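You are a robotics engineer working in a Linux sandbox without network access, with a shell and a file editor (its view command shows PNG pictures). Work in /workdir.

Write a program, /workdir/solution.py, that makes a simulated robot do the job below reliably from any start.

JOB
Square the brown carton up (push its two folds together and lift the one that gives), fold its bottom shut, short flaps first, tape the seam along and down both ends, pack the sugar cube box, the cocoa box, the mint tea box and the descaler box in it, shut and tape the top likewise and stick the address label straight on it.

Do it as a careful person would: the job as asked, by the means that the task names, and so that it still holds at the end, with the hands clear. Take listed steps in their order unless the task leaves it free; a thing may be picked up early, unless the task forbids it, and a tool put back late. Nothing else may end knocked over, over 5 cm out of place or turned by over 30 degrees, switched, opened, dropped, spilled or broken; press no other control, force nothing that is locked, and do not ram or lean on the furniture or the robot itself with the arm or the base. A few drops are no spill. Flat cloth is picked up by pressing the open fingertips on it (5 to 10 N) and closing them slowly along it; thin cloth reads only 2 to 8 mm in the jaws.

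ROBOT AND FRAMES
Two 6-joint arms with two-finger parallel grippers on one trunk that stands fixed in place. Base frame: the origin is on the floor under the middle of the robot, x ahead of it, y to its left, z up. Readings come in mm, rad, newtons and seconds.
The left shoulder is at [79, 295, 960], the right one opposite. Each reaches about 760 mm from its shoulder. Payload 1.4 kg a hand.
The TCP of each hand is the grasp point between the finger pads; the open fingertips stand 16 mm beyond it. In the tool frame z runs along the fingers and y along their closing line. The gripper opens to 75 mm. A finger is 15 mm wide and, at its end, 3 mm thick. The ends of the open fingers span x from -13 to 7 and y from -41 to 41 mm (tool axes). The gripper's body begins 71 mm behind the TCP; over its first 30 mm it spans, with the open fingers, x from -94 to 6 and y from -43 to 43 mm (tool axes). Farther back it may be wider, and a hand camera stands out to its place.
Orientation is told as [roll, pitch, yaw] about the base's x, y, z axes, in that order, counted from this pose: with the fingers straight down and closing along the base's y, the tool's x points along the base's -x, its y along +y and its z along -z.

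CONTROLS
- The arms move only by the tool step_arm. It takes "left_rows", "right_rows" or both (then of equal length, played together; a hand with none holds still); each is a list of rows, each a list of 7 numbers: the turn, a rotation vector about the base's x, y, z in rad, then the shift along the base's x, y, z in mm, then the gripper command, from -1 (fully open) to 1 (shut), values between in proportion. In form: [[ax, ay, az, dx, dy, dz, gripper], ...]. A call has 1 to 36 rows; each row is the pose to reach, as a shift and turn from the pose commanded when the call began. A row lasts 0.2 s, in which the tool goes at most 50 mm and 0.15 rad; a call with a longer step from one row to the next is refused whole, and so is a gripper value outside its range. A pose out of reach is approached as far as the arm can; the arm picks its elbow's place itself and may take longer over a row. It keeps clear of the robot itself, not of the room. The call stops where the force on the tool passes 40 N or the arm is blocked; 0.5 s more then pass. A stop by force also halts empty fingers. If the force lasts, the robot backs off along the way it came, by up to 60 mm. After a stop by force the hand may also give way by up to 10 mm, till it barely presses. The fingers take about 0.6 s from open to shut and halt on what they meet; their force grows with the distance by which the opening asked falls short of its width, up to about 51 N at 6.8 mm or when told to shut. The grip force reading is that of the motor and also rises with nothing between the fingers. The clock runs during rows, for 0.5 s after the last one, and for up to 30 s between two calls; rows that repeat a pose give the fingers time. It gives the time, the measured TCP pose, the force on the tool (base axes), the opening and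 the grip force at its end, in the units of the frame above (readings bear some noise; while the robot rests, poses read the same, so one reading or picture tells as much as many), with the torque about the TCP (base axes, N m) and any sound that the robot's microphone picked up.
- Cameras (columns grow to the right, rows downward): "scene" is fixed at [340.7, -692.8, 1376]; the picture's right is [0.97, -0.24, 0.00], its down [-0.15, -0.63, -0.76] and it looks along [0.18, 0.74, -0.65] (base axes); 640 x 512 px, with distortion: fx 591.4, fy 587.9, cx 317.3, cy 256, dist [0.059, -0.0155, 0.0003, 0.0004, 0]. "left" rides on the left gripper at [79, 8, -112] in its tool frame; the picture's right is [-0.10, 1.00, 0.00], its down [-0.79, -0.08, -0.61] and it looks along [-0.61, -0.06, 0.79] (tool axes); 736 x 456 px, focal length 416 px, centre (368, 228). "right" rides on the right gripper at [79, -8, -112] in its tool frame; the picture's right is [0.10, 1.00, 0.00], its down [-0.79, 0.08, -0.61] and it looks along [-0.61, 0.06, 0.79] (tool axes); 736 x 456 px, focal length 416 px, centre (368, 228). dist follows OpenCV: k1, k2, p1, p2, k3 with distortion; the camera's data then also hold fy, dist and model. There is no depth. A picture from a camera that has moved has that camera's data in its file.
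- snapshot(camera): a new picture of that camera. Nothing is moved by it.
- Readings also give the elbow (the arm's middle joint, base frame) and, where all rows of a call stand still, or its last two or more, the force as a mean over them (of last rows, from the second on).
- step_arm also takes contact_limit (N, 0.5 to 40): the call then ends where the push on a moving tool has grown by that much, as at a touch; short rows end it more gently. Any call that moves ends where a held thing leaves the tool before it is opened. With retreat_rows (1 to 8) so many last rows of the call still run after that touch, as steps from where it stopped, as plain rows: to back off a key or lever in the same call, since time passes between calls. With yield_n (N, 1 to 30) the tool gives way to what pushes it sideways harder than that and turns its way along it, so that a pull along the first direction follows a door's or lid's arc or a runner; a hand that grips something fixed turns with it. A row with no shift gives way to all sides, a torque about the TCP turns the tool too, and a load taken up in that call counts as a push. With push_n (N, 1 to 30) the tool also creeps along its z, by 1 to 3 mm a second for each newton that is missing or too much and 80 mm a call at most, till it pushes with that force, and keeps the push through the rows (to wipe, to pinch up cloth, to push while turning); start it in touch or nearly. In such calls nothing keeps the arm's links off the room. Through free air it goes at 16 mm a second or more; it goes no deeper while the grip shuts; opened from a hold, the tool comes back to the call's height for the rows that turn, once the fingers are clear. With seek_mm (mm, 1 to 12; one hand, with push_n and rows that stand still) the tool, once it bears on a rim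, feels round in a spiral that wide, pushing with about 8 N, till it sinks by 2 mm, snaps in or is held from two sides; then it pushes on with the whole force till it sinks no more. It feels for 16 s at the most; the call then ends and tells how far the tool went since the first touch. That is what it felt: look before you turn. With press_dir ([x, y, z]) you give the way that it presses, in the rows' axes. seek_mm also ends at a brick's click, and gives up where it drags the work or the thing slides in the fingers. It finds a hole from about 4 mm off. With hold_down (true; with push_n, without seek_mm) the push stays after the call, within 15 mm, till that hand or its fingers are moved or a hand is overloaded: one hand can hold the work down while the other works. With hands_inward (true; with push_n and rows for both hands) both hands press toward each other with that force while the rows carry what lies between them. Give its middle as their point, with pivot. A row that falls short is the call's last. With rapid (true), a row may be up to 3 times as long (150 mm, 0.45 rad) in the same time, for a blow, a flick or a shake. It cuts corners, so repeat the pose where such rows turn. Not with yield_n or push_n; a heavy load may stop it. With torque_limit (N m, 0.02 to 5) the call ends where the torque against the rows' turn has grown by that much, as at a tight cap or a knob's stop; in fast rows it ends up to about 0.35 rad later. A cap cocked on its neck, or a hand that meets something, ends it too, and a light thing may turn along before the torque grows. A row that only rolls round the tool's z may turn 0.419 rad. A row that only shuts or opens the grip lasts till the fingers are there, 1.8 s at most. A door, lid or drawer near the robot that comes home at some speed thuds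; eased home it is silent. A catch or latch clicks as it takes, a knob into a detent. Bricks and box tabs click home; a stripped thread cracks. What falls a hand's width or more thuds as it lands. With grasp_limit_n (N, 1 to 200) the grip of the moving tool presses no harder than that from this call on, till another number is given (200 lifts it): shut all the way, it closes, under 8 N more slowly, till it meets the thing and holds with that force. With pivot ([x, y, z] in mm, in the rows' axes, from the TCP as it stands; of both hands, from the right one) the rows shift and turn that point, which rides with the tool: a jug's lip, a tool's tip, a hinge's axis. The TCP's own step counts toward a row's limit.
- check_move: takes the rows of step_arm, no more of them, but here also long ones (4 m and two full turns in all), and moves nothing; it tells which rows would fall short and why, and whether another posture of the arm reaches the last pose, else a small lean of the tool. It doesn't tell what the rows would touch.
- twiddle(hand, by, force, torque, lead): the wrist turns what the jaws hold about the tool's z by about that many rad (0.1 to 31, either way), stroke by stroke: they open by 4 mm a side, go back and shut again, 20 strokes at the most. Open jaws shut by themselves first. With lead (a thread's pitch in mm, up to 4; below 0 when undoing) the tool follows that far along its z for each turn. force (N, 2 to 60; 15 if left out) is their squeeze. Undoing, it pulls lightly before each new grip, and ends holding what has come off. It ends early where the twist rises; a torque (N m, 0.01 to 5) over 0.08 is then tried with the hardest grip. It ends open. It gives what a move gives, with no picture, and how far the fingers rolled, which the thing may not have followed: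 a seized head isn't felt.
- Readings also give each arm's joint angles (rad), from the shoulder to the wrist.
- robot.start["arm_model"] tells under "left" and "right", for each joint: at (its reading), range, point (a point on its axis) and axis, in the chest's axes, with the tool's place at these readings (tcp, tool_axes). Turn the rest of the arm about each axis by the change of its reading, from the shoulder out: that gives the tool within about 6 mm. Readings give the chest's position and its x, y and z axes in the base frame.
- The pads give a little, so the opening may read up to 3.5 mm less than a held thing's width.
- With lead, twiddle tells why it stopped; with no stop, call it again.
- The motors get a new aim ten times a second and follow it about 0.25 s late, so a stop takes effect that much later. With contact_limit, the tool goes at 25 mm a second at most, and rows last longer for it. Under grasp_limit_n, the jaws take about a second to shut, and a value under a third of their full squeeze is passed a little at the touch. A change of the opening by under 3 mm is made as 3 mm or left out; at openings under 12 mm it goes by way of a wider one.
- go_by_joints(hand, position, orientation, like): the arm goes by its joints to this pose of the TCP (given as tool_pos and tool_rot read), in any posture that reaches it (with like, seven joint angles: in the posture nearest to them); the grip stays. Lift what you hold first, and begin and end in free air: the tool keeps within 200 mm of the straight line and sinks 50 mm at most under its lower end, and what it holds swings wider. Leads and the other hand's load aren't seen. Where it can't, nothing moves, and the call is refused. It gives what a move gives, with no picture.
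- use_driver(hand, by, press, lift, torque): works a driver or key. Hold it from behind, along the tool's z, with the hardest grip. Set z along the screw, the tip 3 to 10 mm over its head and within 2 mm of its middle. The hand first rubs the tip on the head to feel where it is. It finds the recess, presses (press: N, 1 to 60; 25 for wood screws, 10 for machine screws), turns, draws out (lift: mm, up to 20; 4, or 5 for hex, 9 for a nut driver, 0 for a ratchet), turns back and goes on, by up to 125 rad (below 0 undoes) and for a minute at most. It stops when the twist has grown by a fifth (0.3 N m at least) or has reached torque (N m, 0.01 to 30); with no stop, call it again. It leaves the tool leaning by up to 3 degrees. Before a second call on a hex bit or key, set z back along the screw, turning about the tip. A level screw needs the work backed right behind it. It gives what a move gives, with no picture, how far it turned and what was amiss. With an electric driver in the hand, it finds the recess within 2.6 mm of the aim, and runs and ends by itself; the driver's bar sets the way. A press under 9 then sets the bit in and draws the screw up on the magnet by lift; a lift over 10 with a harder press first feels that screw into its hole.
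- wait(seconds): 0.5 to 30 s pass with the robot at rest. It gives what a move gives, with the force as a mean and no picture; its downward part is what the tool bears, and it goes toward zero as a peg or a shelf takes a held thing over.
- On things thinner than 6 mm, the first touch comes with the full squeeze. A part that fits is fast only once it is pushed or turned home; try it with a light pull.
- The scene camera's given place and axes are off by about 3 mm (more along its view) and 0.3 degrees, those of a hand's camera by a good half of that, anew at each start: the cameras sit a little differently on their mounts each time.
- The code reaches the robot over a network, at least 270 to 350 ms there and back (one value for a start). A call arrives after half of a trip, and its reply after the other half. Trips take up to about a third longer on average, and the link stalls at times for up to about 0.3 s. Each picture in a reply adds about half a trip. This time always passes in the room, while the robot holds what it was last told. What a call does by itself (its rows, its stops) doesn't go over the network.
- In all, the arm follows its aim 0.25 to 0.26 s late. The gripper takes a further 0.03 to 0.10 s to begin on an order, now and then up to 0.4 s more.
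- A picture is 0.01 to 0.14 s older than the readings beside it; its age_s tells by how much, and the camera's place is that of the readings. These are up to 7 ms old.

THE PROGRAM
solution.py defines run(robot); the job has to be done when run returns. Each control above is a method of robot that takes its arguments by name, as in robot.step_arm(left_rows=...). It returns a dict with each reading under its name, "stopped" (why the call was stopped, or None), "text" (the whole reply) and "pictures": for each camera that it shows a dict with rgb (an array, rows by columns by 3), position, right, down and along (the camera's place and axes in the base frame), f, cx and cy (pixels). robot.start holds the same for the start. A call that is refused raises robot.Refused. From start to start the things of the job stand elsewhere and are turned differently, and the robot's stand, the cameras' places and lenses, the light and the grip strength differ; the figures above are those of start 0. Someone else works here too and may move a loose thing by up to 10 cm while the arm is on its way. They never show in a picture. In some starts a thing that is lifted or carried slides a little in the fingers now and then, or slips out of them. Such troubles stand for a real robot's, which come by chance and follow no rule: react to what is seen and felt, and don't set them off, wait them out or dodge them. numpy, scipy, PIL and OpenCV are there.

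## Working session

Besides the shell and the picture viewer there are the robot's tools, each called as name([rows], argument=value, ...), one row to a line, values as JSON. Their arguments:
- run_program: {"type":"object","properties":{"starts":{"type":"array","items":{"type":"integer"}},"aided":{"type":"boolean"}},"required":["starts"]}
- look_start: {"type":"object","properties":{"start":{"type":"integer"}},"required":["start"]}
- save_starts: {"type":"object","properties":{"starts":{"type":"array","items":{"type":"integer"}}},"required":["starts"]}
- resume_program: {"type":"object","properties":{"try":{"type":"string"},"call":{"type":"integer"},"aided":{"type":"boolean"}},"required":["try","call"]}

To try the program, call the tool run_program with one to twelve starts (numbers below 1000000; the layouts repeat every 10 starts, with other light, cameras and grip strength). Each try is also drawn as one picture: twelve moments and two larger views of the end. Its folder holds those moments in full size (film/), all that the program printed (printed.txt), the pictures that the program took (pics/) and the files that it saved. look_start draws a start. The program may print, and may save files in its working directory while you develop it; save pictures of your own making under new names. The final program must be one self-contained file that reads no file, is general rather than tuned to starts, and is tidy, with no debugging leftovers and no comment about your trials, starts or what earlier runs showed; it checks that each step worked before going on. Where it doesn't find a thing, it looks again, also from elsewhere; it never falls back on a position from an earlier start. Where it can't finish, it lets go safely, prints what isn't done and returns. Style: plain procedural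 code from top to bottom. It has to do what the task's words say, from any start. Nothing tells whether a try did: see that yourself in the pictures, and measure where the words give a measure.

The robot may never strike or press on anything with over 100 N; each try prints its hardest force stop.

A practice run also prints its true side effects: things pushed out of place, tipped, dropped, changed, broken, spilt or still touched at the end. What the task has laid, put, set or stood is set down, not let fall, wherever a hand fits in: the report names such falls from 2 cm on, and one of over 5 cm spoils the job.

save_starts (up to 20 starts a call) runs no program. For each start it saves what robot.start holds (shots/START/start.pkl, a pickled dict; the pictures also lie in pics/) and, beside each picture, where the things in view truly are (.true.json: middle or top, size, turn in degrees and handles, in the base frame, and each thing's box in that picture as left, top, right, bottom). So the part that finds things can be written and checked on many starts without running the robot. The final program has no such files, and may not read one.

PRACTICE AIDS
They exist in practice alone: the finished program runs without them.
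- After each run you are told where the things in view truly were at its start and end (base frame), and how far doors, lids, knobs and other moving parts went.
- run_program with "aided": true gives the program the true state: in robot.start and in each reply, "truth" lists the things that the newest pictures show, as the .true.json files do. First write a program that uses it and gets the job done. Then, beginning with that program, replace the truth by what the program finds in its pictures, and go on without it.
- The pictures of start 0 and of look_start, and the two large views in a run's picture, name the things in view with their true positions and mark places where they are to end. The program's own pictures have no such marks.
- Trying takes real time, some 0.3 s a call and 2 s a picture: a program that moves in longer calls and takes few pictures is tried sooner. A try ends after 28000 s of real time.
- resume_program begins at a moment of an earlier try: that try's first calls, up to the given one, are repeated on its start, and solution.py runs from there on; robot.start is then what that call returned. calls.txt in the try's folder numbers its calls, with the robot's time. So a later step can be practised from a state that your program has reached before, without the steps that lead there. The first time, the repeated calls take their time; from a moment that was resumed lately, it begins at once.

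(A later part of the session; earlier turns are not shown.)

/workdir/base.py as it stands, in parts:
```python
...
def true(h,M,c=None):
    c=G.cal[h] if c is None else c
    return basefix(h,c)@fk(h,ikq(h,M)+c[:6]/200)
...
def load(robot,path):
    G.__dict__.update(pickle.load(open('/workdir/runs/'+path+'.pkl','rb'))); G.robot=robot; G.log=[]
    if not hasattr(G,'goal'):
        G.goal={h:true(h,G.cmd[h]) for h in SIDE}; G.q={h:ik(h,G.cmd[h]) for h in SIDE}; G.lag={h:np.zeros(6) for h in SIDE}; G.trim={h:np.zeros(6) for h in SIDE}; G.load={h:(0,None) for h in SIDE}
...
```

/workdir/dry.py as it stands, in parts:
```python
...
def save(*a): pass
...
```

```bash
cd /workdir && python3 -c "
import json,glob
for s in range(10):
    d={}
    for f in glob.glob(f'shots/{s}/pics/*.true.json'):
        for x in json.load(open(f))['things']:
            if 'yaw' in x and 'centre' in x: d[x['name']]=(int(x['centre'][0]),int(x['centre'][1]),int(x['yaw']))
    print(s,*[f'{k.split()[-1 if k[0] in \"rlac\" and \"box\" not in k else 0][:5]}{d[k]}'.replace(' ','') for k in ('sugar cube box','cocoa box','mint tea box','descaler box','address label','red tape gun','carton leaflet') if k in d])
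"; python3 - <<'EOF'
import cv2,glob,numpy as np
from PIL import Image
f=sorted(glob.glob('/workdir/runs/060_start2/pics/*scene.png'))
a=[np.array(Image.open(x).convert('RGB')) for x in (f[2],f[3])]
a=[cv2.resize((255*(i[:300,100:500]/255.)**0.6).astype('u1'),None,fx=2,fy=2,interpolation=cv2.INTER_CUBIC) for i in a]
Image.fromarray(np.hstack(a)).save('/workdir/tmp/m.png')
EOF
```

```text
0 sugar(401,209,-18) cocoa(410,299,-9) mint(548,166,-7) desca(545,283,-19) label(659,215,-108)
1 sugar(404,217,-25) cocoa(395,318,11) mint(541,225,28) desca(549,333,-4) label(646,282,-89)
2 sugar(360,244,0) cocoa(360,344,0) mint(485,244,0) desca(485,344,0) label(614,269,-90)
3 sugar(356,161,-14) cocoa(366,270,-18) mint(470,143,-1) desca(480,221,7) label(599,174,-95)
4 sugar(310,144,0) cocoa(310,244,0) mint(435,144,0) desca(435,244,0) label(564,169,-90)
5 sugar(424,153,20) cocoa(412,259,-13) mint(537,156,-15) desca(534,264,-2) label(668,182,-69)
6 sugar(374,192,-26) cocoa(349,292,20) mint(481,179,-5) desca(480,288,-7) label(618,214,-84)
7 sugar(405,127,2) cocoa(400,220,-14) mint(521,132,-21) desca(527,240,16) label(688,152,-100)
8 sugar(326,263,-11) cocoa(288,351,13) mint(460,238,13) desca(415,369,-14) label(554,250,-87)
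9 sugar(348,178,-21) cocoa(351,278,5) mint(507,197,-14) desca(509,302,36) label(631,236,-85)
```

View /workdir/tmp/m.png

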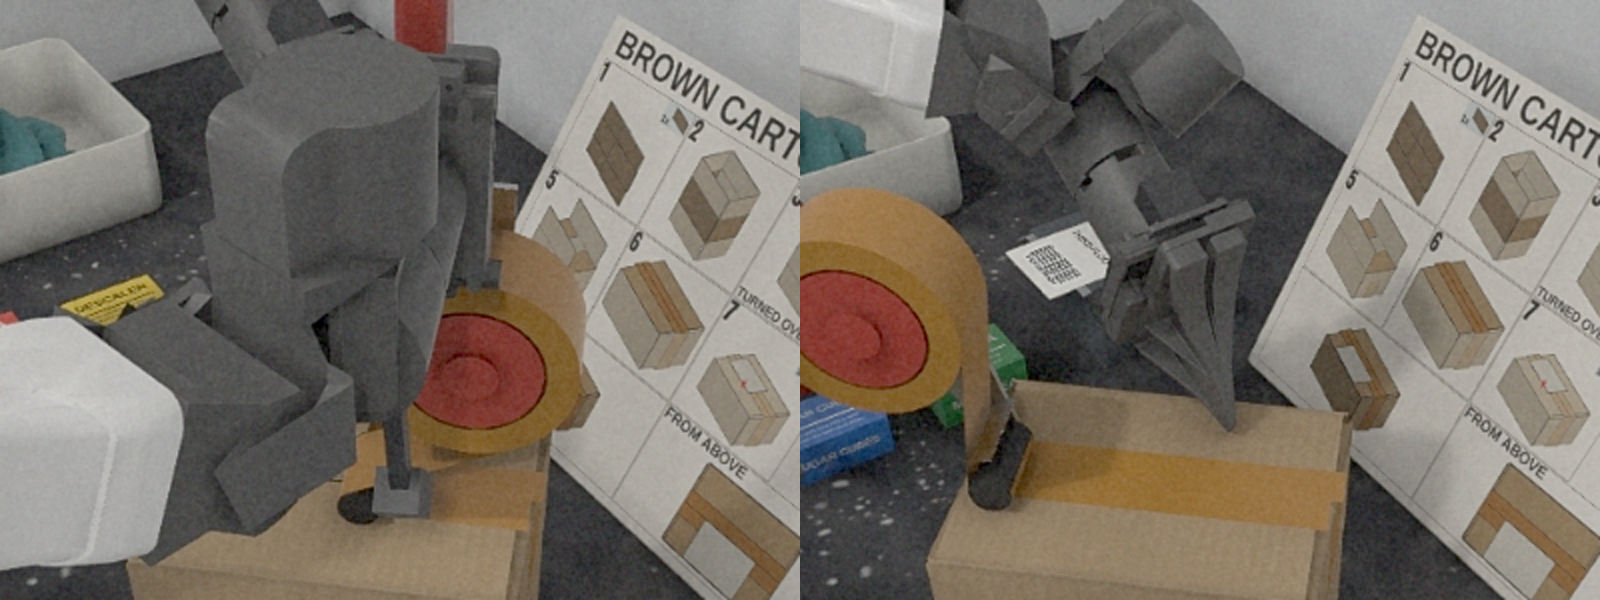

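```bash
cd /workdir; cat mk.sh; wc -l *.py; cat base.py
```

```text
cat base.py vis.py aid.py job.py exp.py > solution.py
   28 aid.py
    9 an.py
  219 base.py
   42 cal1.py
   35 cal2.py
   28 cal3.py
   26 dry.py
   25 exp.py
  149 job.py
   13 mont.py
  677 solution.py
   12 t.py
  256 vis.py
   15 zoom.py
 1534 total
import numpy as np, cv2, pickle, time
from scipy.spatial.transform import Rotation as Rot
from scipy.optimize import least_squares
np.set_printoptions(precision=1,suppress=True,linewidth=200)
R0=np.diag([-1.,1,-1])
EX,EY,EZ=np.eye(3)
SIDE={'left':1.,'right':-1.}
LIM=np.array([[-2.583,3.019],[-1.536,2.059],[0.035,3.054],[-1.536,1.536],[0.035,3.107],[-2.059,2.059]])
def rv(v): return Rot.from_rotvec(v).as_matrix()
def lg(R): return Rot.from_matrix(R).as_rotvec()
def Rx(a): return rv(EX*a)
def Ry(a): return rv(EY*a)
def Rz(a): return rv(EZ*a)
def Rof(rpy): return Rot.from_euler('xyz',rpy).as_matrix()@R0
def rpy(R): return Rot.from_matrix(R@R0).as_euler('xyz')
def unit(v): v=np.asarray(v,float); return v/np.linalg.norm(v)
def T(p,R=np.eye(3)):
    M=np.eye(4); M[:3,:3]=R; M[:3,3]=p; return M
def inv(M): return T(-M[:3,:3].T@M[:3,3],M[:3,:3].T)
def ap(M,p): return np.asarray(p,float)@M[:3,:3].T+M[:3,3]
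def fk(h,q,full=False):
    s=-SIDE[h]
    R=Rz(s*q[0]); p=np.array([60,300*SIDE[h],960.])+R@[20,0,0]; pts=[p]
    R=R@Ry(q[1]); p=p+R@[0,0,264]; pts.append(p)
    R=R@Ry(q[2]); p=p+R@[-60,0,245]; pts.append(p)
    R=R@Ry(q[3]); p=p+R@[0,0,74]; pts.append(p)
    R=R@Rx(s*(q[4]-np.pi/2))@Rz(s*q[5])
    M=T(p+R@[44,0,166.3],R)
    return (M,pts) if full else M
def ik(h,M):
    s=-SIDE[h]; R=M[:3,:3]; W=M[:3,3]-R@[44,0,166.3]-[60,300*SIDE[h],960.]
    az=np.arctan2(W[1],W[0]); Rl=Rz(-az)@R; z=Rl[:,2]
    th=np.arctan2(z[0],z[2]); 
    if th<-0.5: th+=2*np.pi
    b=-np.arcsin(np.clip(z[1],-1,1))
    R6=(Ry(th)@Rx(b)).T@Rl; q6=np.arctan2(R6[1,0],R6[0,0])
    r=np.hypot(W[0],W[1])-20-74*np.sin(th); zz=W[2]-74*np.cos(th)
    L2=np.hypot(245,60); d=np.hypot(r,zz); c=(d*d-264**2-L2**2)/(2*264*L2)
    if abs(c)>1: return None
    e=np.arccos(c); q2=np.arctan2(r,zz)-np.arctan2(L2*np.sin(e),264+L2*np.cos(e)); q3=e+np.arctan2(60,245)
    return np.array([s*az,q2,q3,th-q2-q3,np.pi/2+s*b,s*q6])
def margin(h,M):
    q=ik(h,M)
    if q is None: return -1.
    return float(min((q-LIM[:,0]).min(),(LIM[:,1]-q).min(),q[2]-0.45))
CAM={}
for h_,s_ in SIDE.items():
    a_=unit([-0.61,-0.06*s_,0.79]); r_=np.array([-0.1*s_,1,0]); r_=unit(r_-a_*(a_@r_))
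    CAM[h_]=T([79,8*s_,-112],np.c_[r_,np.cross(a_,r_),a_])
class S: pass
G=S()
G.cal={h:np.zeros(18) for h in SIDE}; G.scene=np.zeros(6)
def dT(x): return T(x[:3],rv(np.asarray(x[3:6])/200))
def basefix(h,c): 
    o=T([60,300*SIDE[h],960.]); return o@dT(c[6:12])@inv(o)
def ikq(h,M):
    q=ik(h,M)
    if q is None: raise ValueError(f'unreachable {h} {M[:3,3]}')
    return q
def true(h,M,c=None):
    c=G.cal[h] if c is None else c
    return basefix(h,c)@fk(h,ikq(h,M)+c[:6]/200)
def qread(h,M):
    q=ik(h,inv(basefix(h,G.cal[h]))@M)
    return None if q is None else q-G.cal[h][:6]/200
def read(h,M):
    q=qread(h,M)
    if q is None: raise ValueError(f'unreachable {h} {M[:3,3]}')
    return fk(h,q)
def room(h,M):
    q=qread(h,M)
    if q is None: return -1.
    return float(min((q-LIM[:,0]).min(),(LIM[:,1]-q).min(),q[2]-0.45))
def joints(r,h): return np.delete(np.array(r[h+'_joint angles']),2)
def meas(h,r=None):
    r=r or G.last
    return T(r[h+'_tool_pos'],Rof(r[h+'_tool_rot']))
def here(h): return true(h,meas(h))
def aim(h): return G.goal[h]
TIP0=np.array([-3,0,16.])
def force(h): return np.array(G.last.get(h+'_mean force',G.last[h+'_wrist_force']))
def width(h): return G.last[h+'_gripper_width']
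LOGF=None
def log(*a):
    global LOGF
    LOGF=LOGF or open('dbg.txt','w'); print(*a,file=LOGF,flush=True)
def init(robot):
    G.robot=robot; G.last=robot.start; G.n=0; G.log=[]; G.truth={}
    if 'left_tool_pos' in G.last:
        G.cmd={}; G.goal={}; G.q={}; G.lag={}; G.trim={}; G.grip={h:-1. for h in SIDE}; G.load={h:(0,None) for h in SIDE}
        for h in SIDE: resync(h)
def save(name):
    pickle.dump({k:v for k,v in G.__dict__.items() if k not in('robot','log')},open(f'st_{name}.pkl','wb')); print('SAVED',name,'call',G.n)
def load(robot,path):
    G.__dict__.update(pickle.load(open('/workdir/runs/'+path+'.pkl','rb'))); G.robot=robot; G.log=[]
    if not hasattr(G,'goal'):
        G.goal={h:true(h,G.cmd[h]) for h in SIDE}; G.q={h:ik(h,G.cmd[h]) for h in SIDE}; G.lag={h:np.zeros(6) for h in SIDE}; G.trim={h:np.zeros(6) for h in SIDE}; G.load={h:(0,None) for h in SIDE}
def interp(A,B,t):
    return T(A[:3,3]+(B[:3,3]-A[:3,3])*t,rv(lg(B[:3,:3]@A[:3,:3].T)*t)@A[:3,:3])
def nsteps(A,B,v,w=None):
    w=w or min(0.13,v*0.005)
    return max(1,int(np.ceil(max(np.linalg.norm(B[:3,3]-A[:3,3])/v,np.linalg.norm(lg(B[:3,:3]@A[:3,:3].T))/w))))
FRIC=np.array([4,11,9,10,9,7])/1000
def command(h,M):
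    q=qread(h,M)
    if q is None: raise ValueError(f'unreachable {h} {M[:3,3]}')
    G.lag[h]=np.clip(G.lag[h]+4*(q-G.q[h]),-FRIC,FRIC); G.q[h]=q
    w,at=G.load[h]
    return fk(h,q+G.lag[h]+G.trim[h]+(jac(h,q,at)[2]*w/KJ if w else 0))
def resync(h):
    G.cmd[h]=meas(h); G.goal[h]=here(h); G.q[h]=qread(h,here(h)); G.lag[h]=np.zeros(6); G.trim[h]=np.zeros(6)
def play(paths,grips={},quiet=False,**kw):
    rows={h:[] for h in paths}; cur=dict(G.cmd); n=len(next(iter(paths.values())))
    gs={h:np.broadcast_to(grips.get(h,G.grip[h]),n) for h in paths}
    for i in range(n):
        new={h:command(h,P[i]) for h,P in paths.items()}; k=max(nsteps(cur[h],new[h],48,0.145) for h in paths)
        for h in paths: rows[h]+=[(interp(cur[h],new[h],(j+1)/k),gs[h][i]) for j in range(k)]
        cur.update(new)
    for h,P in paths.items(): G.goal[h]=P[-1]
    for i in range(0,len(next(iter(rows.values()))),36):
        args={}
        for h,P in rows.items():
            C=G.cmd[h]
            args[h+'_rows']=[[round(float(x),5) for x in list(lg(M[:3,:3]@C[:3,:3].T))+list(M[:3,3]-C[:3,3])+[g]] for M,g in P[i:i+36]]
        r=G.robot.step_arm(**args,**kw); G.n+=1; G.last=r
        extra=[l for l in r['text'].split('\n') if not l.startswith(('left_','right_','chest','clock','left joints','right joints'))]
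        short=any('short' in l or 'reach' in l for l in extra)
        if not quiet or extra:
            log(f'#{G.n} t={r["clock"]}',*[f'{h[0].upper()} {here(h)[:3,3]} e={here(h)[:3,3]-G.goal[h][:3,3]} r={np.degrees(lg(here(h)[:3,:3]@G.goal[h][:3,:3].T))} F={force(h)} w={width(h)}/{r[h+"_grasp_force"]};' for h in paths],extra or '')
        for h,P in rows.items():
            G.cmd[h],G.grip[h]=P[i:i+36][-1]
            if r['stopped'] or 'push_n' in kw or 'yield_n' in kw: resync(h)
        if r['stopped']: break
    return r
def move(v=35,w=None,hold=0,grips={},**kw):
    goals={h:kw.pop(h) for h in SIDE if h in kw}
    goals={h:(g if isinstance(g,list) else [g]) for h,g in goals.items()}
    paths={h:[] for h in goals}; cur={h:aim(h) for h in goals}
    for k in range(len(next(iter(goals.values())))):
        n=max(nsteps(cur[h],goals[h][k],v,w) for h in goals)
        for h in goals:
            paths[h]+=[interp(cur[h],goals[h][k],(i+1)/n) for i in range(n)]; cur[h]=goals[h][k]
    for h in goals:
        paths[h]+=[cur[h]]*hold
        m=min(room(h,M) for M in paths[h])
        if m<0.01: log('MARGIN',h,m,qread(h,min(paths[h],key=lambda M:room(h,M))))
    return play(paths,grips,**kw)
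def settle(*hs,tol=1.5,n=3,at=TIP0):
    for k in range(n):
        off=[h for h in hs if np.linalg.norm(ap(here(h),at)-ap(aim(h),at))>tol or np.linalg.norm(lg(here(h)[:3,:3]@aim(h)[:3,:3].T))>tol*0.012]
        if not off: break
        for h in off:
            e=G.q[h]-qread(h,here(h)); lag=np.where(abs(e)>0.003,np.sign(e)*FRIC,G.lag[h])
            G.trim[h]=np.clip(G.trim[h]+np.where(lag*G.lag[h]>0,e,e*0.5),-0.06,0.06); G.lag[h]=np.where(lag*G.lag[h]>0,G.lag[h],(lag+G.lag[h]*0)*0.6)
        play({h:[aim(h)]*2 for h in off},quiet=True)
    log('   settled',k,*[(h,ap(here(h),at)-ap(aim(h),at)) for h in hs])
def jmove(v=42,grips={},quiet=False,**goals):
    qs={h:(G.q[h],qread(h,M)) for h,M in goals.items()}
    for h,M in goals.items(): assert room(h,M)>0,(h,qs[h][1])
    n=2
    while True:
        P={h:[true(h,fk(h,a+(b-a)*i/n)) for i in range(n+1)] for h,(a,b) in qs.items()}
        if max(nsteps(a,b,v,0.13) for p in P.values() for a,b in zip(p,p[1:]))==1: break
        n+=1+n//6
    return play({h:p[1:] for h,p in P.items()},grips,quiet)
def grip(h,g,n=3,**kw): return play({h:[aim(h)]*n},{h:g},**kw)
def gap(w): return 1-2*w/75
def wait(s): G.last=G.robot.wait(seconds=s); G.n+=1
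def shift(M,d): return T(M[:3,3]+np.asarray(d,float),M[:3,:3])
def snap(c):
    r=G.robot.snapshot(camera=c); G.n+=1
    p=r['pictures'][c]; G.truth={t['name']:t for t in r.get('truth',[])}
    p['raw']=T(p['position'],np.c_[p['right'],p['down'],p['along']]); p['name']=c
    if c!='scene': p['hand']=meas(c); p['mount']=inv(meas(c))@p['raw']; p['width']=width(c)
    p['pose']=campose(p)
    G.log.append(dict(n=G.n,cam=c,pic=p,truth=G.truth,hands={h:here(h) for h in SIDE},read={k:v for k,v in G.last.items() if k not in('pictures','truth')}))
    return p
def campose(p,c=None):
    h=p['name']
    if h=='scene': return p['raw']@dT(G.scene if c is None else c)
    c=G.cal[h] if c is None else c
    return true(h,p['hand'],c)@p['mount']@dT(c[12:])
def dump(): pickle.dump(G.log,open('log.pkl','wb'))
def view(h,target,az,el,dist,row=110,col=368,roll=0.):
    d=np.array([np.cos(az)*np.cos(el),np.sin(az)*np.cos(el),-np.sin(el)])
    r=np.array([-np.sin(az),np.cos(az),0]); Rc=np.c_[r,np.cross(d,r),d]@Rz(roll)
    ray=unit([(col-368)/416,(row-228)/416,1]); ax=np.cross(ray,EZ); 
    Rc=Rc@rv(unit(ax)*np.arccos(ray[2])) if np.linalg.norm(ax)>1e-6 else Rc
    return T(np.asarray(target,float)-d*dist,Rc)@inv(CAM[h])
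def say(*names):
    o=[]
    for n,t in G.truth.items():
        if any(k in n for k in names):
            n=n.replace('brown carton ','').replace(' flap','').replace('bottom','b').replace('top','t')
            o.append(f"{n}={t['now']:.0f}" if 'now' in t else f"{n}={t.get('centre',t.get('top'))},y{t.get('yaw')},t{t.get('tilt')}")
    log('   TRUE',' | '.join(sorted(o)))
KJ=np.array([80,80,80,10,10,10.])
TIP=np.array([-3,0,16.])
def tip(p,R,at=TIP): return T(np.asarray(p,float)-R@at,R)
def jac(h,q,at):
    M=fk(h,q); J=[]
    for d in np.eye(6)*1e-5:
        N=fk(h,q+d); J.append(np.r_[(ap(N,at)-ap(M,at))/1000,lg(N[:3,:3]@M[:3,:3].T)]/1e-5)
    return np.array(J).T
def press(h,M,F,at=TIP):
    q=qread(h,M)
    return M if q is None else true(h,fk(h,q+jac(h,q+G.cal[h][:6]/200,at)[:3].T@F/KJ))
def tipof(h,at=TIP): return ap(here(h),at)
def gunR(phi,lam):
    d=np.array([np.cos(phi),np.sin(phi),0]); x=-EZ*np.cos(lam)-d*np.sin(lam); y=-d*np.cos(lam)+EZ*np.sin(lam)
    return np.c_[x,y,np.cross(x,y)]
rad=np.radians
def tell(*skip):
    for n,t in G.truth.items():
        if not any(k in n for k in ('box','shirt','crate','carton','label')+skip): log('   T',{k:v for k,v in t.items() if k not in('box',)})
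def anchor(h):
    M=read(h,aim(h)); G.last=G.robot.go_by_joints(hand=h,position=[float(x) for x in M[:3,3]],orientation=[float(x) for x in rpy(M[:3,:3])]); G.n+=1
    G.cmd[h]=M; G.q[h]=qread(h,aim(h)); G.lag[h]=np.zeros(6); G.trim[h]=np.zeros(6)
    log('anchor',h,here(h)[:3,3]-aim(h)[:3,3],np.degrees(lg(here(h)[:3,:3]@aim(h)[:3,:3].T)))
```

```bash
cd /workdir; cat vis.py; cat aid.py
```

```text
TH=3.2
CORN=np.array([(a,b,c) for a in(0,1) for b in(0,1) for c in(0,1)],float)
EDG=np.array([(i,j) for i in range(8) for j in range(i+1,8) if bin(i^j).count('1')==1])
def slab(o,a,b,c): return o+CORN@np.array([a,b,c])
def panels(skew,flaps=np.zeros(8)):
    """carton frame: origin mid of front wall's outer face, x along it (left fold at -x), y bottom->top, z inward.
    flaps: bottom front,right,back,left then top"""
    d=np.array([np.cos(skew),0,np.sin(skew)])*150
    c=[np.array([-105,0,TH]),np.array([105,0,TH])]; c+=[c[1]+d,c[0]+d]
    out=[]; fl=[[],[]]
    for i in range(4):
        a,b=c[i],c[(i+1)%4]; e=unit(b-a); n=np.array([e[2],0,-e[0]]); hh=47. if i%2 else 50.5
        out.append(slab(a-EY*hh,b-a,EY*2*hh,n*TH))
        for k,s in enumerate((-1,1)):
            f=flaps[4*k+i]; v=EY*s*np.cos(f)-n*np.sin(f); m=n*np.cos(f)+EY*s*np.sin(f)
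            fl[k].append(slab(a+e*3+EY*s*hh+n*TH/2-m*TH/2,b-a-6*e,v*76.3,m*TH))
    return np.array(out+fl[0]+fl[1])
def proj(p,X,C=None):
    Q=ap(inv(p['pose'] if C is None else C),X); z=np.maximum(Q[...,2],5); x=Q[...,0]/z; y=Q[...,1]/z
    if 'dist' in p:
        k1,k2,p1,p2,k3=p['dist']; r=np.minimum(x*x+y*y,1.5); g=1+r*(k1+r*(k2+r*k3))
        x,y=x*g+2*p1*x*y+p2*(r+2*x*x),y*g+p1*(r+2*y*y)+2*p2*x*y
    return np.stack([x*p['f']+p['cx']-PIXOFF,y*p.get('fy',p['f'])+p['cy']-PIXOFF],-1)
PIXOFF=0.5
def sample(img,u): 
    return cv2.remap(img,u[...,0].astype('f4').reshape(len(u),-1),u[...,1].astype('f4').reshape(len(u),-1),cv2.INTER_LINEAR,borderMode=cv2.BORDER_REPLICATE).reshape(u.shape[:-1]+img.shape[2:])
def brown(p):
    a=cv2.GaussianBlur(p['rgb'].astype('f4'),(0,0),0.7); return a[...,0]-a[...,2]
def outline(p,B,C=None,step=8.,valid=None):
    H,W=p['rgb'].shape[:2]; U=proj(p,B,C); m=np.zeros((2*H,2*W),'u1')
    for u in U: cv2.fillConvexPoly(m,cv2.convexHull(np.clip((u*2+0.5)*4,-1e5,1e5).astype('i4')),1,shift=2)
    idx=[]
    for k,b in enumerate(B):
        for i,j in EDG:
            n=int(np.linalg.norm(b[i]-b[j])/step)
            idx+=[(k*8+i,k*8+j,(t+0.5)/n) for t in range(n)]
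    idx=np.array(idx); I,J,t=idx[:,0].astype(int),idx[:,1].astype(int),idx[:,2:]
    V=B.reshape(-1,3); X=V[I]*(1-t)+V[J]*t; u=proj(p,X,C); d=proj(p,X+(V[J]-V[I])*0.01,C)-u
    n=np.c_[d[:,1],-d[:,0]]/np.maximum(np.linalg.norm(d,axis=1,keepdims=True),1e-9)
    def ins(o): q=np.round((u+n*o)*2+0.5).astype(int); return m[np.clip(q[:,1],0,2*H-1),np.clip(q[:,0],0,2*W-1)]>0
    a=ins(0.7)|ins(3)|ins(6); b=ins(-0.7)|ins(-3)|ins(-6); n[a]*=-1
    keep=(a!=b)&(u[:,0]>4)&(u[:,0]<W-5)&(u[:,1]>4)&(u[:,1]<H-5)
    if valid is not None: keep&=valid[np.clip(u[:,1].astype(int),0,H-1),np.clip(u[:,0].astype(int),0,W-1)]
    return I[keep],J[keep],t[keep],u[keep],n[keep]
def edges(F,u,n,rad,valid=None,thr=4):
    o=np.arange(-rad-1,rad+1.1,0.5); pr=sample(F,u[:,None]+n[:,None]*o[None,:,None])
    g=(pr[:,:-4]-pr[:,4:]); o=o[2:-2]
    k=np.clip((g*(1-0.3*abs(o)/rad)).argmax(1),1,len(o)-2); i=np.arange(len(u))
    a,b,c=g[i,k-1],g[i,k],g[i,k+1]; off=o[k]+0.25*np.clip((a-c)/np.minimum(a-2*b+c,-1e-6),-2,2)
    e=u+n*off[:,None]; ok=b>thr
    if valid is not None: ok&=valid[np.clip(e[:,1].astype(int),0,F.shape[0]-1),np.clip(e[:,0].astype(int),0,F.shape[1]-1)]
    return e,ok
def draw(p,B,C=None,col=(0,255,0),img=None):
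    img=p['rgb'].copy() if img is None else img
    for u in proj(p,B,C):
        for i,j in EDG: cv2.line(img,tuple((u[i]*4).astype(int).clip(-9999,9999).tolist()),tuple((u[j]*4).astype(int).clip(-9999,9999).tolist()),col,1,cv2.LINE_AA,2)
    return img

FINGER=np.array([(7,0,16),(-13,0,16),(7,3.5,16),(-13,3.5,16),(7,0,-71),(7,23,-62),(7,23,-71),(7,6,-8),(-62,0,-48),(-62,0,-71),(-62,23,-62),(-62,23,-71)],float)
def handparts(w):
    out=[]
    for s in(1,-1):
        f=FINGER*[1,s,1]+[0,s*w/2,0]; out.append(f)
        out.append(slab(np.array([-96,s*w/2,-72.]),EX*60,EY*s*24,EZ*22))
        out.append(slab(np.array([-36,s*(w/2+23),-80.]),EX*44,EY*-s*62,EZ*18))
    out.append(slab(np.array([-94,-43,-101.]),EX*100,EY*86,EZ*30))
    out.append(slab(np.array([-76,-32,-240.]),EX*64,EY*64,EZ*140))
    return out
def paint(m,p,X,C=None):
    if ap(inv(p['pose'] if C is None else C),X)[:,2].min()>15:
        cv2.fillConvexPoly(m,cv2.convexHull(np.clip(proj(p,X,C),-5e3,5e3).astype('i4')),1)
def fingerfree(p,grow=12):
    m=np.zeros(p['rgb'].shape[:2],'u1')
    for X in handparts(p['width'])[:-1]: paint(m,p,X,p['mount'])
    return cv2.dilate(m,np.ones((2*grow+1,2*grow+1),'u1'))==0
def backproj(p,u,z):
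    K=np.array([[p['f'],0,p['cx']-PIXOFF],[0,p.get('fy',p['f']),p['cy']-PIXOFF],[0,0,1]])
    x=cv2.undistortPoints(np.asarray(u,float).reshape(-1,1,2),K,np.array(p.get('dist',np.zeros(5)),float))[:,0]
    d=np.c_[x,np.ones(len(x))]@p['pose'][:3,:3].T; o=p['pose'][:3,3]
    return o+d*((z-o[2])/d[:,2])[:,None]
def topview(p,z,x0,x1,y0,y1,s=0.5):
    X,Y=np.meshgrid(np.arange(x0,x1,1/s),np.arange(y0,y1,1/s))
    u=proj(p,np.stack([X,Y,X*0+z],-1)).astype('f4')
    return cv2.remap(p['rgb'],u[...,0],u[...,1],cv2.INTER_LINEAR)
def iscard(rgb):
    a=cv2.GaussianBlur(rgb.astype('f4'),(0,0),1); R,Gr,B=a.transpose(2,0,1); s=R+Gr+B+1
    return ((R-B)/s>0.08)&((R-B)/s<0.29)&((Gr-B)/(R-B+1e-3)>0.33)&((Gr-B)/(R-B+1e-3)<0.75)&(R-B>10)
FLAT=panels(np.radians(2.2))
def fitpose(p,B,C,rads,valid=None):
    F=brown(p); V=B.reshape(-1,3); x=np.zeros(6)
    for rad in rads:
        I,J,t,u,n=outline(p,B,C@dT(x),valid=valid)
        if len(u)<20: return C,np.eye(6),0.
        e,ok=edges(F,u,n,rad,valid,6); X=V[I]*(1-t)+V[J]*t
        f=lambda x: np.r_[((proj(p,X,C@dT(x))-e)*n).sum(1)[ok],x*0.01*rad]
        s=least_squares(f,x,loss='cauchy',f_scale=rad/4); x=s.x
    return C@dT(x),s.jac.T@s.jac,(abs(f(x)[:-6])<1.2).sum()/len(u)
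def find_flat(p):
    m=cv2.morphologyEx(iscard(topview(p,760,150,800,-500,400)).astype('u1'),cv2.MORPH_CLOSE,np.ones((5,5),'u1'))
    m=cv2.morphologyEx(m,cv2.MORPH_OPEN,np.ones((15,15),'u1'))
    c=max(cv2.findContours(m,cv2.RETR_EXTERNAL,cv2.CHAIN_APPROX_NONE)[0],key=cv2.contourArea)
    (cx,cy),(a,b),ang=cv2.minAreaRect(c); yaw=np.radians(ang+(90 if b>a else 0)); yaw=yaw%np.pi-np.pi
    TC=T([150+2*cx,-500+2*cy,750],Rz(yaw))@T([-75,0,0]); x=np.zeros(3); F=brown(p)
    pose=lambda x: TC@T([x[0],x[1],0],Rz(x[2]/200))
    for rad in (12,6,3,2):
        I,J,t,u,n=outline(p,ap(pose(x),FLAT)); e,ok=edges(F,u,n,rad); V=FLAT.reshape(-1,3); X=V[I]*(1-t)+V[J]*t
        f=lambda x: ((proj(p,ap(pose(x),X))-e)*n).sum(1)[ok]
        x=least_squares(f,x,loss='cauchy',f_scale=rad/4).x
    return pose(x),(abs(f(x))<1.2).sum()/len(u)
HANDPTS=np.array([(0,40,16),(0,-40,16),(-94,60,-60),(-94,-60,-60),(100,0,-112),(-44,0,-240.)])
def okpose(h,q):
    P=ap(fk(h,q),HANDPTS)
    return P[:,2].min()>850 and P[:,0].max()<620 and P[:,0].min()>200 and (P[:,1]*SIDE[h]).min()>-250
PRIOR=np.r_[2.5,6,6,8,6,8, 10,5,4,1.5,3,1.5, 2,2,3,0.8,0.8,0.8]
def calib_views(h,TC,q0,n):
    rng=np.random.default_rng(1)
    P=ap(TC,[(u,w,5) for u,w in [(-105,-120),(-105,0),(-105,120),(75,125),(75,-125),(255,-125),(255,0),(255,125)]])
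    cand=[]
    for k in range(20000):
        q=rng.uniform(LIM[:,0]+0.15,LIM[:,1]-0.15); q[0]=rng.uniform(-0.3,1.3); q[2]=rng.uniform(0.6,2.6)
        q[3]=rng.uniform(1.9,3.5)-q[1]-q[2]
        if abs(q[3])>1.4 or not okpose(h,q): continue
        C=fk(h,q)@CAM[h]; X=ap(inv(C),P)
        if X[:,2].min()<80 or X[:,2].mean()>420: continue
        u=X[:,:2]/X[:,2:]*416+[368,228]
        vis=(u[:,0]>15)&(u[:,0]<720)&(u[:,1]>15)&((u[:,1]<160)|((u[:,1]<340)&(u[:,0]>275)&(u[:,0]<445))|((u[:,1]<270)&(abs(u[:,0]-368)>260)))
        if vis.sum()<5: continue
        J=[]
        for d in np.diag(PRIOR):
            E=inv(C)@basefix(h,d)@fk(h,q+d[:6]/200)@CAM[h]@dT(d[12:]); J.append(np.r_[ap(E,X.mean(0))-X.mean(0),lg(E[:3,:3])*100])
        cand.append((q,np.array(J)@np.array(J).T))
        if len(cand)>=80: break
    H=np.eye(18); pick=[]
    for k in range(n):
        i=max(range(len(cand)),key=lambda i:np.linalg.slogdet(H+cand[i][1])[1]); q,Hi=cand.pop(i); H=H+Hi; pick.append(q)
    out=[]
    while pick:
        q=pick.pop(int(np.argmin([abs(q-q0).max() for q in pick])))
        if all(okpose(h,q0+(q-q0)*t) for t in np.linspace(0.1,1,10)): out.append(q); q0=q
    return out
def adjust(obs,TC):
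    """obs: (picture, camera pose in carton frame, information)"""
    Ls=[np.linalg.cholesky(np.linalg.inv(np.linalg.inv(H)+np.diag([.5,.5,.5,1,1,1])*(0.02 if p['name']=='scene' else 0.3))).T for p,C,H in obs]
    def f(x):
        c={'left':x[:18],'right':x[18:36],'scene':x[36:42]}; A=inv(TC@T([x[42],x[43],0],Rz(x[44]/200))); r=[]
        for (p,C,H),L in zip(obs,Ls):
            E=inv(C)@A@campose(p,c[p['name']]); r.append(L@np.r_[E[:3,3],lg(E[:3,:3])*200]*0.6)
        return np.concatenate(r+[x[:18]/PRIOR,x[18:36]/PRIOR,x[36:42]/[3,3,6,1,1,1],x[42:]/30])
    s=least_squares(f,np.r_[G.cal['left'],G.cal['right'],G.scene,0,0,0],loss='soft_l1',f_scale=2,max_nfev=10); x=s.x
    G.cal={'left':x[:18],'right':x[18:36]}; G.scene=x[36:42]
    for h in SIDE: G.goal[h]=true(h,fk(h,G.q[h]))
    log('adjust rms',np.sqrt(np.mean(s.fun**2)).round(2),x[:18],x[18:36],x[36:])
    return TC@T([x[42],x[43],0],Rz(x[44]/200))
PARKQ=np.array([-0.9,0.0,1.7,1.2,1.57,0]); HOMEQ=np.array([0.3,0.2,1.5,1.2,1.57,0])
def park(*hs): jmove(**{h:true(h,fk(h,PARKQ)) for h in hs or SIDE})
def home(*hs): jmove(**{h:true(h,fk(h,HOMEQ)) for h in hs or SIDE})
def calibrate():
    park(); p=snap('scene'); TC,sc=find_flat(p); log('flat',TC[:3,3],np.degrees(lg(TC[:3,:3])),sc)
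    C,H,sc=fitpose(p,FLAT,inv(TC)@p['pose'],(3,2)); obs=[(p,C,H)]
    for h in ('right','left'):
        home(h); scs=[]
        for k,q in enumerate(calib_views(h,TC,HOMEQ,12)):
            jmove(quiet=True,**{h:true(h,fk(h,q))}); p=snap(h)
            C,H,sc=fitpose(p,FLAT,inv(TC)@p['pose'],(50,30,15,8,4,3),fingerfree(p)); scs.append(round(sc,2))
            if sc>0.75:
                obs.append((p,C,H))
                if k<3: TC=adjust(obs,TC)
        log(h,scs); TC=adjust(obs,TC)
        home(h); park(h)
    log('flat',TC[:3,3],np.degrees(lg(TC[:3,:3])))
    G.TC=TC
from scipy.spatial import ConvexHull
from functools import lru_cache
from scipy.sparse.csgraph import dijkstra
from scipy.spatial.distance import cdist
def handall(w):
    return handparts(w)+[slab(np.array([62,-24,-132.]),EX*36,EY*48,EZ*36),np.array([(x,y,z+dz) for x,z in((-12,-190),(70,-125)) for y in(-6,6) for dz in(-8,8)],float),slab(np.array([-84,-45,-290.]),EX*80,EY*90,EZ*90)]
@lru_cache(None)
def planes(w): return [np.unique(ConvexHull(X).equations.round(4),axis=0) for X in handall(w)]
def cloud(B,step=12.):
    out=[]
    for b in B:
        e=[b[4]-b[0],b[2]-b[0],b[1]-b[0]]; g=np.meshgrid(*[np.linspace(0,1,int(np.linalg.norm(v)/step)+2) if np.linalg.norm(v)>5 else [0.5] for v in e])
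        out.append(b[0]+np.stack([x.ravel() for x in g],1)@np.array(e))
    return np.concatenate(out)
def clearance(M,w,P,skip=0.):
    Q=ap(inv(M),P); Q=Q[(Q[:,2]<16-skip if skip else Q[:,2]<80)&(abs(Q[:,1])<140)]
    return min((Q@E[:,:3].T+E[:,3]).max(1).min() for E in planes(round(w))) if len(Q) else 99.
def lowest(M,w): return min(ap(M,X)[:,2].min() for X in handall(w)[1:3]+handall(w)[4:])
HANDBALLS=np.array([(-3,0,0,12),(-22,0,-42,36),(-44,0,-85,62),(-44,0,-150,38),(-44,0,-205,42),(80,0,-114,28),(30,0,-158,14)],float)
def balls(h,q,w):
    M,J=fk(h,q,True); B=HANDBALLS.copy(); B[:2,3]+=w/2
    links=[np.r_[a+(b-a)*t,r] for a,b,r,n in((J[0],J[1],38,4),(J[1],J[2],38,5),(J[2],J[3],42,1)) for t in np.linspace(0,1,n+1)[1:]]
    return np.r_[np.c_[ap(M,B[:,:3]),B[:,3]],links]
def apart(A,B): return (np.linalg.norm(A[:,None,:3]-B[None,:,:3],axis=2)-A[:,None,3]-B[None,:,3]).min()
def block(M,size): return ap(M,(CORN-0.5)*size)
def obstacles(*without):
    groups=[cloud([block(*t)]) for n,t in G.things.items() if n not in without]
    if 'carton' not in without: groups.append(cloud(ap(G.carton[0],panels(*G.carton[1:]))))
    return np.concatenate(groups),np.cumsum([0]+[len(g) for g in groups[:-1]])
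def free(h,q,w,obs,load=None):
    P,starts=obs; M=true(h,fk(h,q)); B=balls(h,q,w)[7:]; low=lowest(M,w)-750
    if load is not None:
        L=np.c_[ap(M,load[:,:3]),load[:,3]]; B=np.r_[B,L]; low=min(low,(L[:,2]-L[:,3]).min()-745)
    d=(cdist(P,B[:,:3])-B[:,3]).min(1); Q=ap(inv(M),P); near=np.flatnonzero((Q[:,2]<70)&(Q[:,2]>-340)&(abs(Q[:,1])<110)&(abs(Q[:,0])<150))
    for E in planes(round(w)): d[near]=np.minimum(d[near],(Q[near]@E[:,:3].T+E[:,3]).max(1))
    return np.r_[np.minimum.reduceat(d,starts),low]
def route(h,goal,w,obs,other):
    """joint angles to pass through, by a lazy search over lifted and backed-off postures"""
    def spare(q): return np.r_[free(h,q,w,obs,G.bulk[h]),apart(balls(h,q,w),other)]
    ends=[G.q[h],qread(h,goal)]; given=[spare(q) for q in ends]; nodes=list(ends); rng=np.random.default_rng(0)
    for M in (aim(h),goal):
        inward=unit(np.r_[[60,300*SIDE[h]]-M[:2,3],0])
        for back,up,near in ((40,0,0),(90,0,0),(0,50,0),(0,110,0),(0,180,0),(50,60,0),(80,130,0),(0,80,60),(0,160,80)):
            N=shift(M,-M[:3,2]*back+EZ*up+inward*near)
            if room(h,N)>0.05: nodes.append(qread(h,N))
    while len(nodes)<60:
        N=T(rng.uniform([250,-80,930],[520,420,1130])*[1,SIDE[h],1],hand(rng.uniform(-1.2,0.4)*SIDE[h],rng.uniform(0,1.2),rng.uniform(-1.2,1.2)))
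        if room(h,N)>0.1: nodes.append(qread(h,N))
    nodes=np.array(nodes); dist=abs(nodes[:,None]-nodes[None]).max(2)+0.05
    def lack(i,j):
        worst=0.
        for t in np.linspace(0,1,int(dist[i,j]/0.04)+2)[1:]:
            q=nodes[i]+(nodes[j]-nodes[i])*t
            need=np.minimum(28,np.min([s+50*abs(q-e).max() for s,e in zip(given,ends)],0))-3
            worst=max(worst,(need-spare(q)).max())
            if worst>25: break
        return worst
    known={}; cost=dist.copy()
    while True:
        before=dijkstra(cost,indices=1,return_predecessors=True)[1]; way=[0]
        while way[-1]!=1: way.append(before[way[-1]])
        new=[e for e in zip(way,way[1:]) if e not in known]
        if not new: return nodes[way],max(known[e] for e in zip(way,way[1:]))
        i,j=new[0]; known[i,j]=known[j,i]=lack(i,j); cost[i,j]=cost[j,i]=dist[i,j]+known[i,j]
def travel(grips={},without=(),**goals):
    obs=obstacles(*without)
    for h,M in goals.items():
        assert room(h,M)>0,(h,qread(h,M))
        o='left' if h=='right' else 'right'; w=max(width(h),(1-grips.get(h,1))*37.5)
        way,lack=route(h,M,w,obs,balls(o,G.q[o],width(o))); path=[]; log('travel',h,len(way)-2,'lack %.0f'%lack)
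        for a,b in zip(way,way[1:]):
            n=2
            while True:
                Q=[true(h,fk(h,a+(b-a)*i/n)) for i in range(n+1)]
                if max(nsteps(x,y,42,0.13) for x,y in zip(Q,Q[1:]))==1: break
                n+=1+n//6
            path+=Q[1:]+Q[-1:]
        play({h:path},grips,True)
G.things={}; G.bulk={h:None for h in SIDE}
def viewpoint(h,target,az,el,dist,row=110):
    """the reachable, free pose of the hand whose camera comes nearest to this way of looking at the target"""
    obs=obstacles(); ways=[(a,e,d) for a in np.arange(-3.1,3.2,0.2) for e in np.arange(-0.6,0.61,0.15) for d in (1,1.2,1.45) if 0.1<el+e<1.5]
    for a,e,d in sorted(ways,key=lambda w:abs(w[0])*0.4+abs(w[1])+w[2]):
        M=view(h,target,az+a,el+e,dist*d,row)
        if room(h,M)>0.1 and M[0,3]>180 and free(h,qread(h,M),75,obs).min()>25: return M
NAMES=['front','right','back','left']
def truth_carton(prev=None):
    t={k.replace('brown carton','').strip():v for k,v in G.truth.items() if k.startswith('brown carton')}
    C,skew,fl=prev or G.carton; fl=fl.copy()
    for n in ('left wall','right wall'):
        if n in t: skew=rad(t[n]['now'])
    if 'back wall' in t: skew=np.pi-rad(t['back wall']['now'])
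    keys=['','right wall','back wall','left wall']+[f'{n} {e} flap' for e in('bottom','top') for n in NAMES]
    for i,k in enumerate(keys[4:]):
        if k in t: fl[i]=rad(t[k]['now'])
    P=panels(skew,fl).mean(1); idx=[i for i,k in enumerate(keys) if k in t]
    A=P[idx]; B=np.array([t[keys[i]]['centre'] for i in idx])
    R,_=Rot.align_vectors(B-B.mean(0),A-A.mean(0)); C=T(B.mean(0)-R.apply(A.mean(0)),R.as_matrix())
    return (C,skew,fl),len(idx),abs(ap(C,A)-B).max()
def report(tag=''):
    (C,skew,fl),n,e=truth_carton(); mid=ap(C,[75*np.cos(skew),0,TH+75*np.sin(skew)])
    log('   TRUE',tag,'mid',mid,'u',C[:3,0]*100,'w',C[:3,1]*100,'skew %.0f'%np.degrees(skew),'flaps',np.degrees(fl).round(),n,round(e,1))
    return C,skew,fl
def peek(tag='',cam='scene'):
    snap(cam); G.carton=report(tag); tell('leaflet','gun','feeder'); note(G.truth.values())
def note(ts):
    for t in ts:
        n=t['name']
        if not n.startswith('brown carton') or 'leaflet' in n:
            if 'size' in t and 'centre' in t and 'leaflet' not in n: G.things[n]=(T(t['centre'],Rz(rad(t.get('yaw',0)))),np.array(t['size'],float))
def between(A,B,w=0):
    P=cloud([X for X in handall(w) if len(X)==8 ],8)
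    return round(clearance(A,w,ap(B,P)))
```

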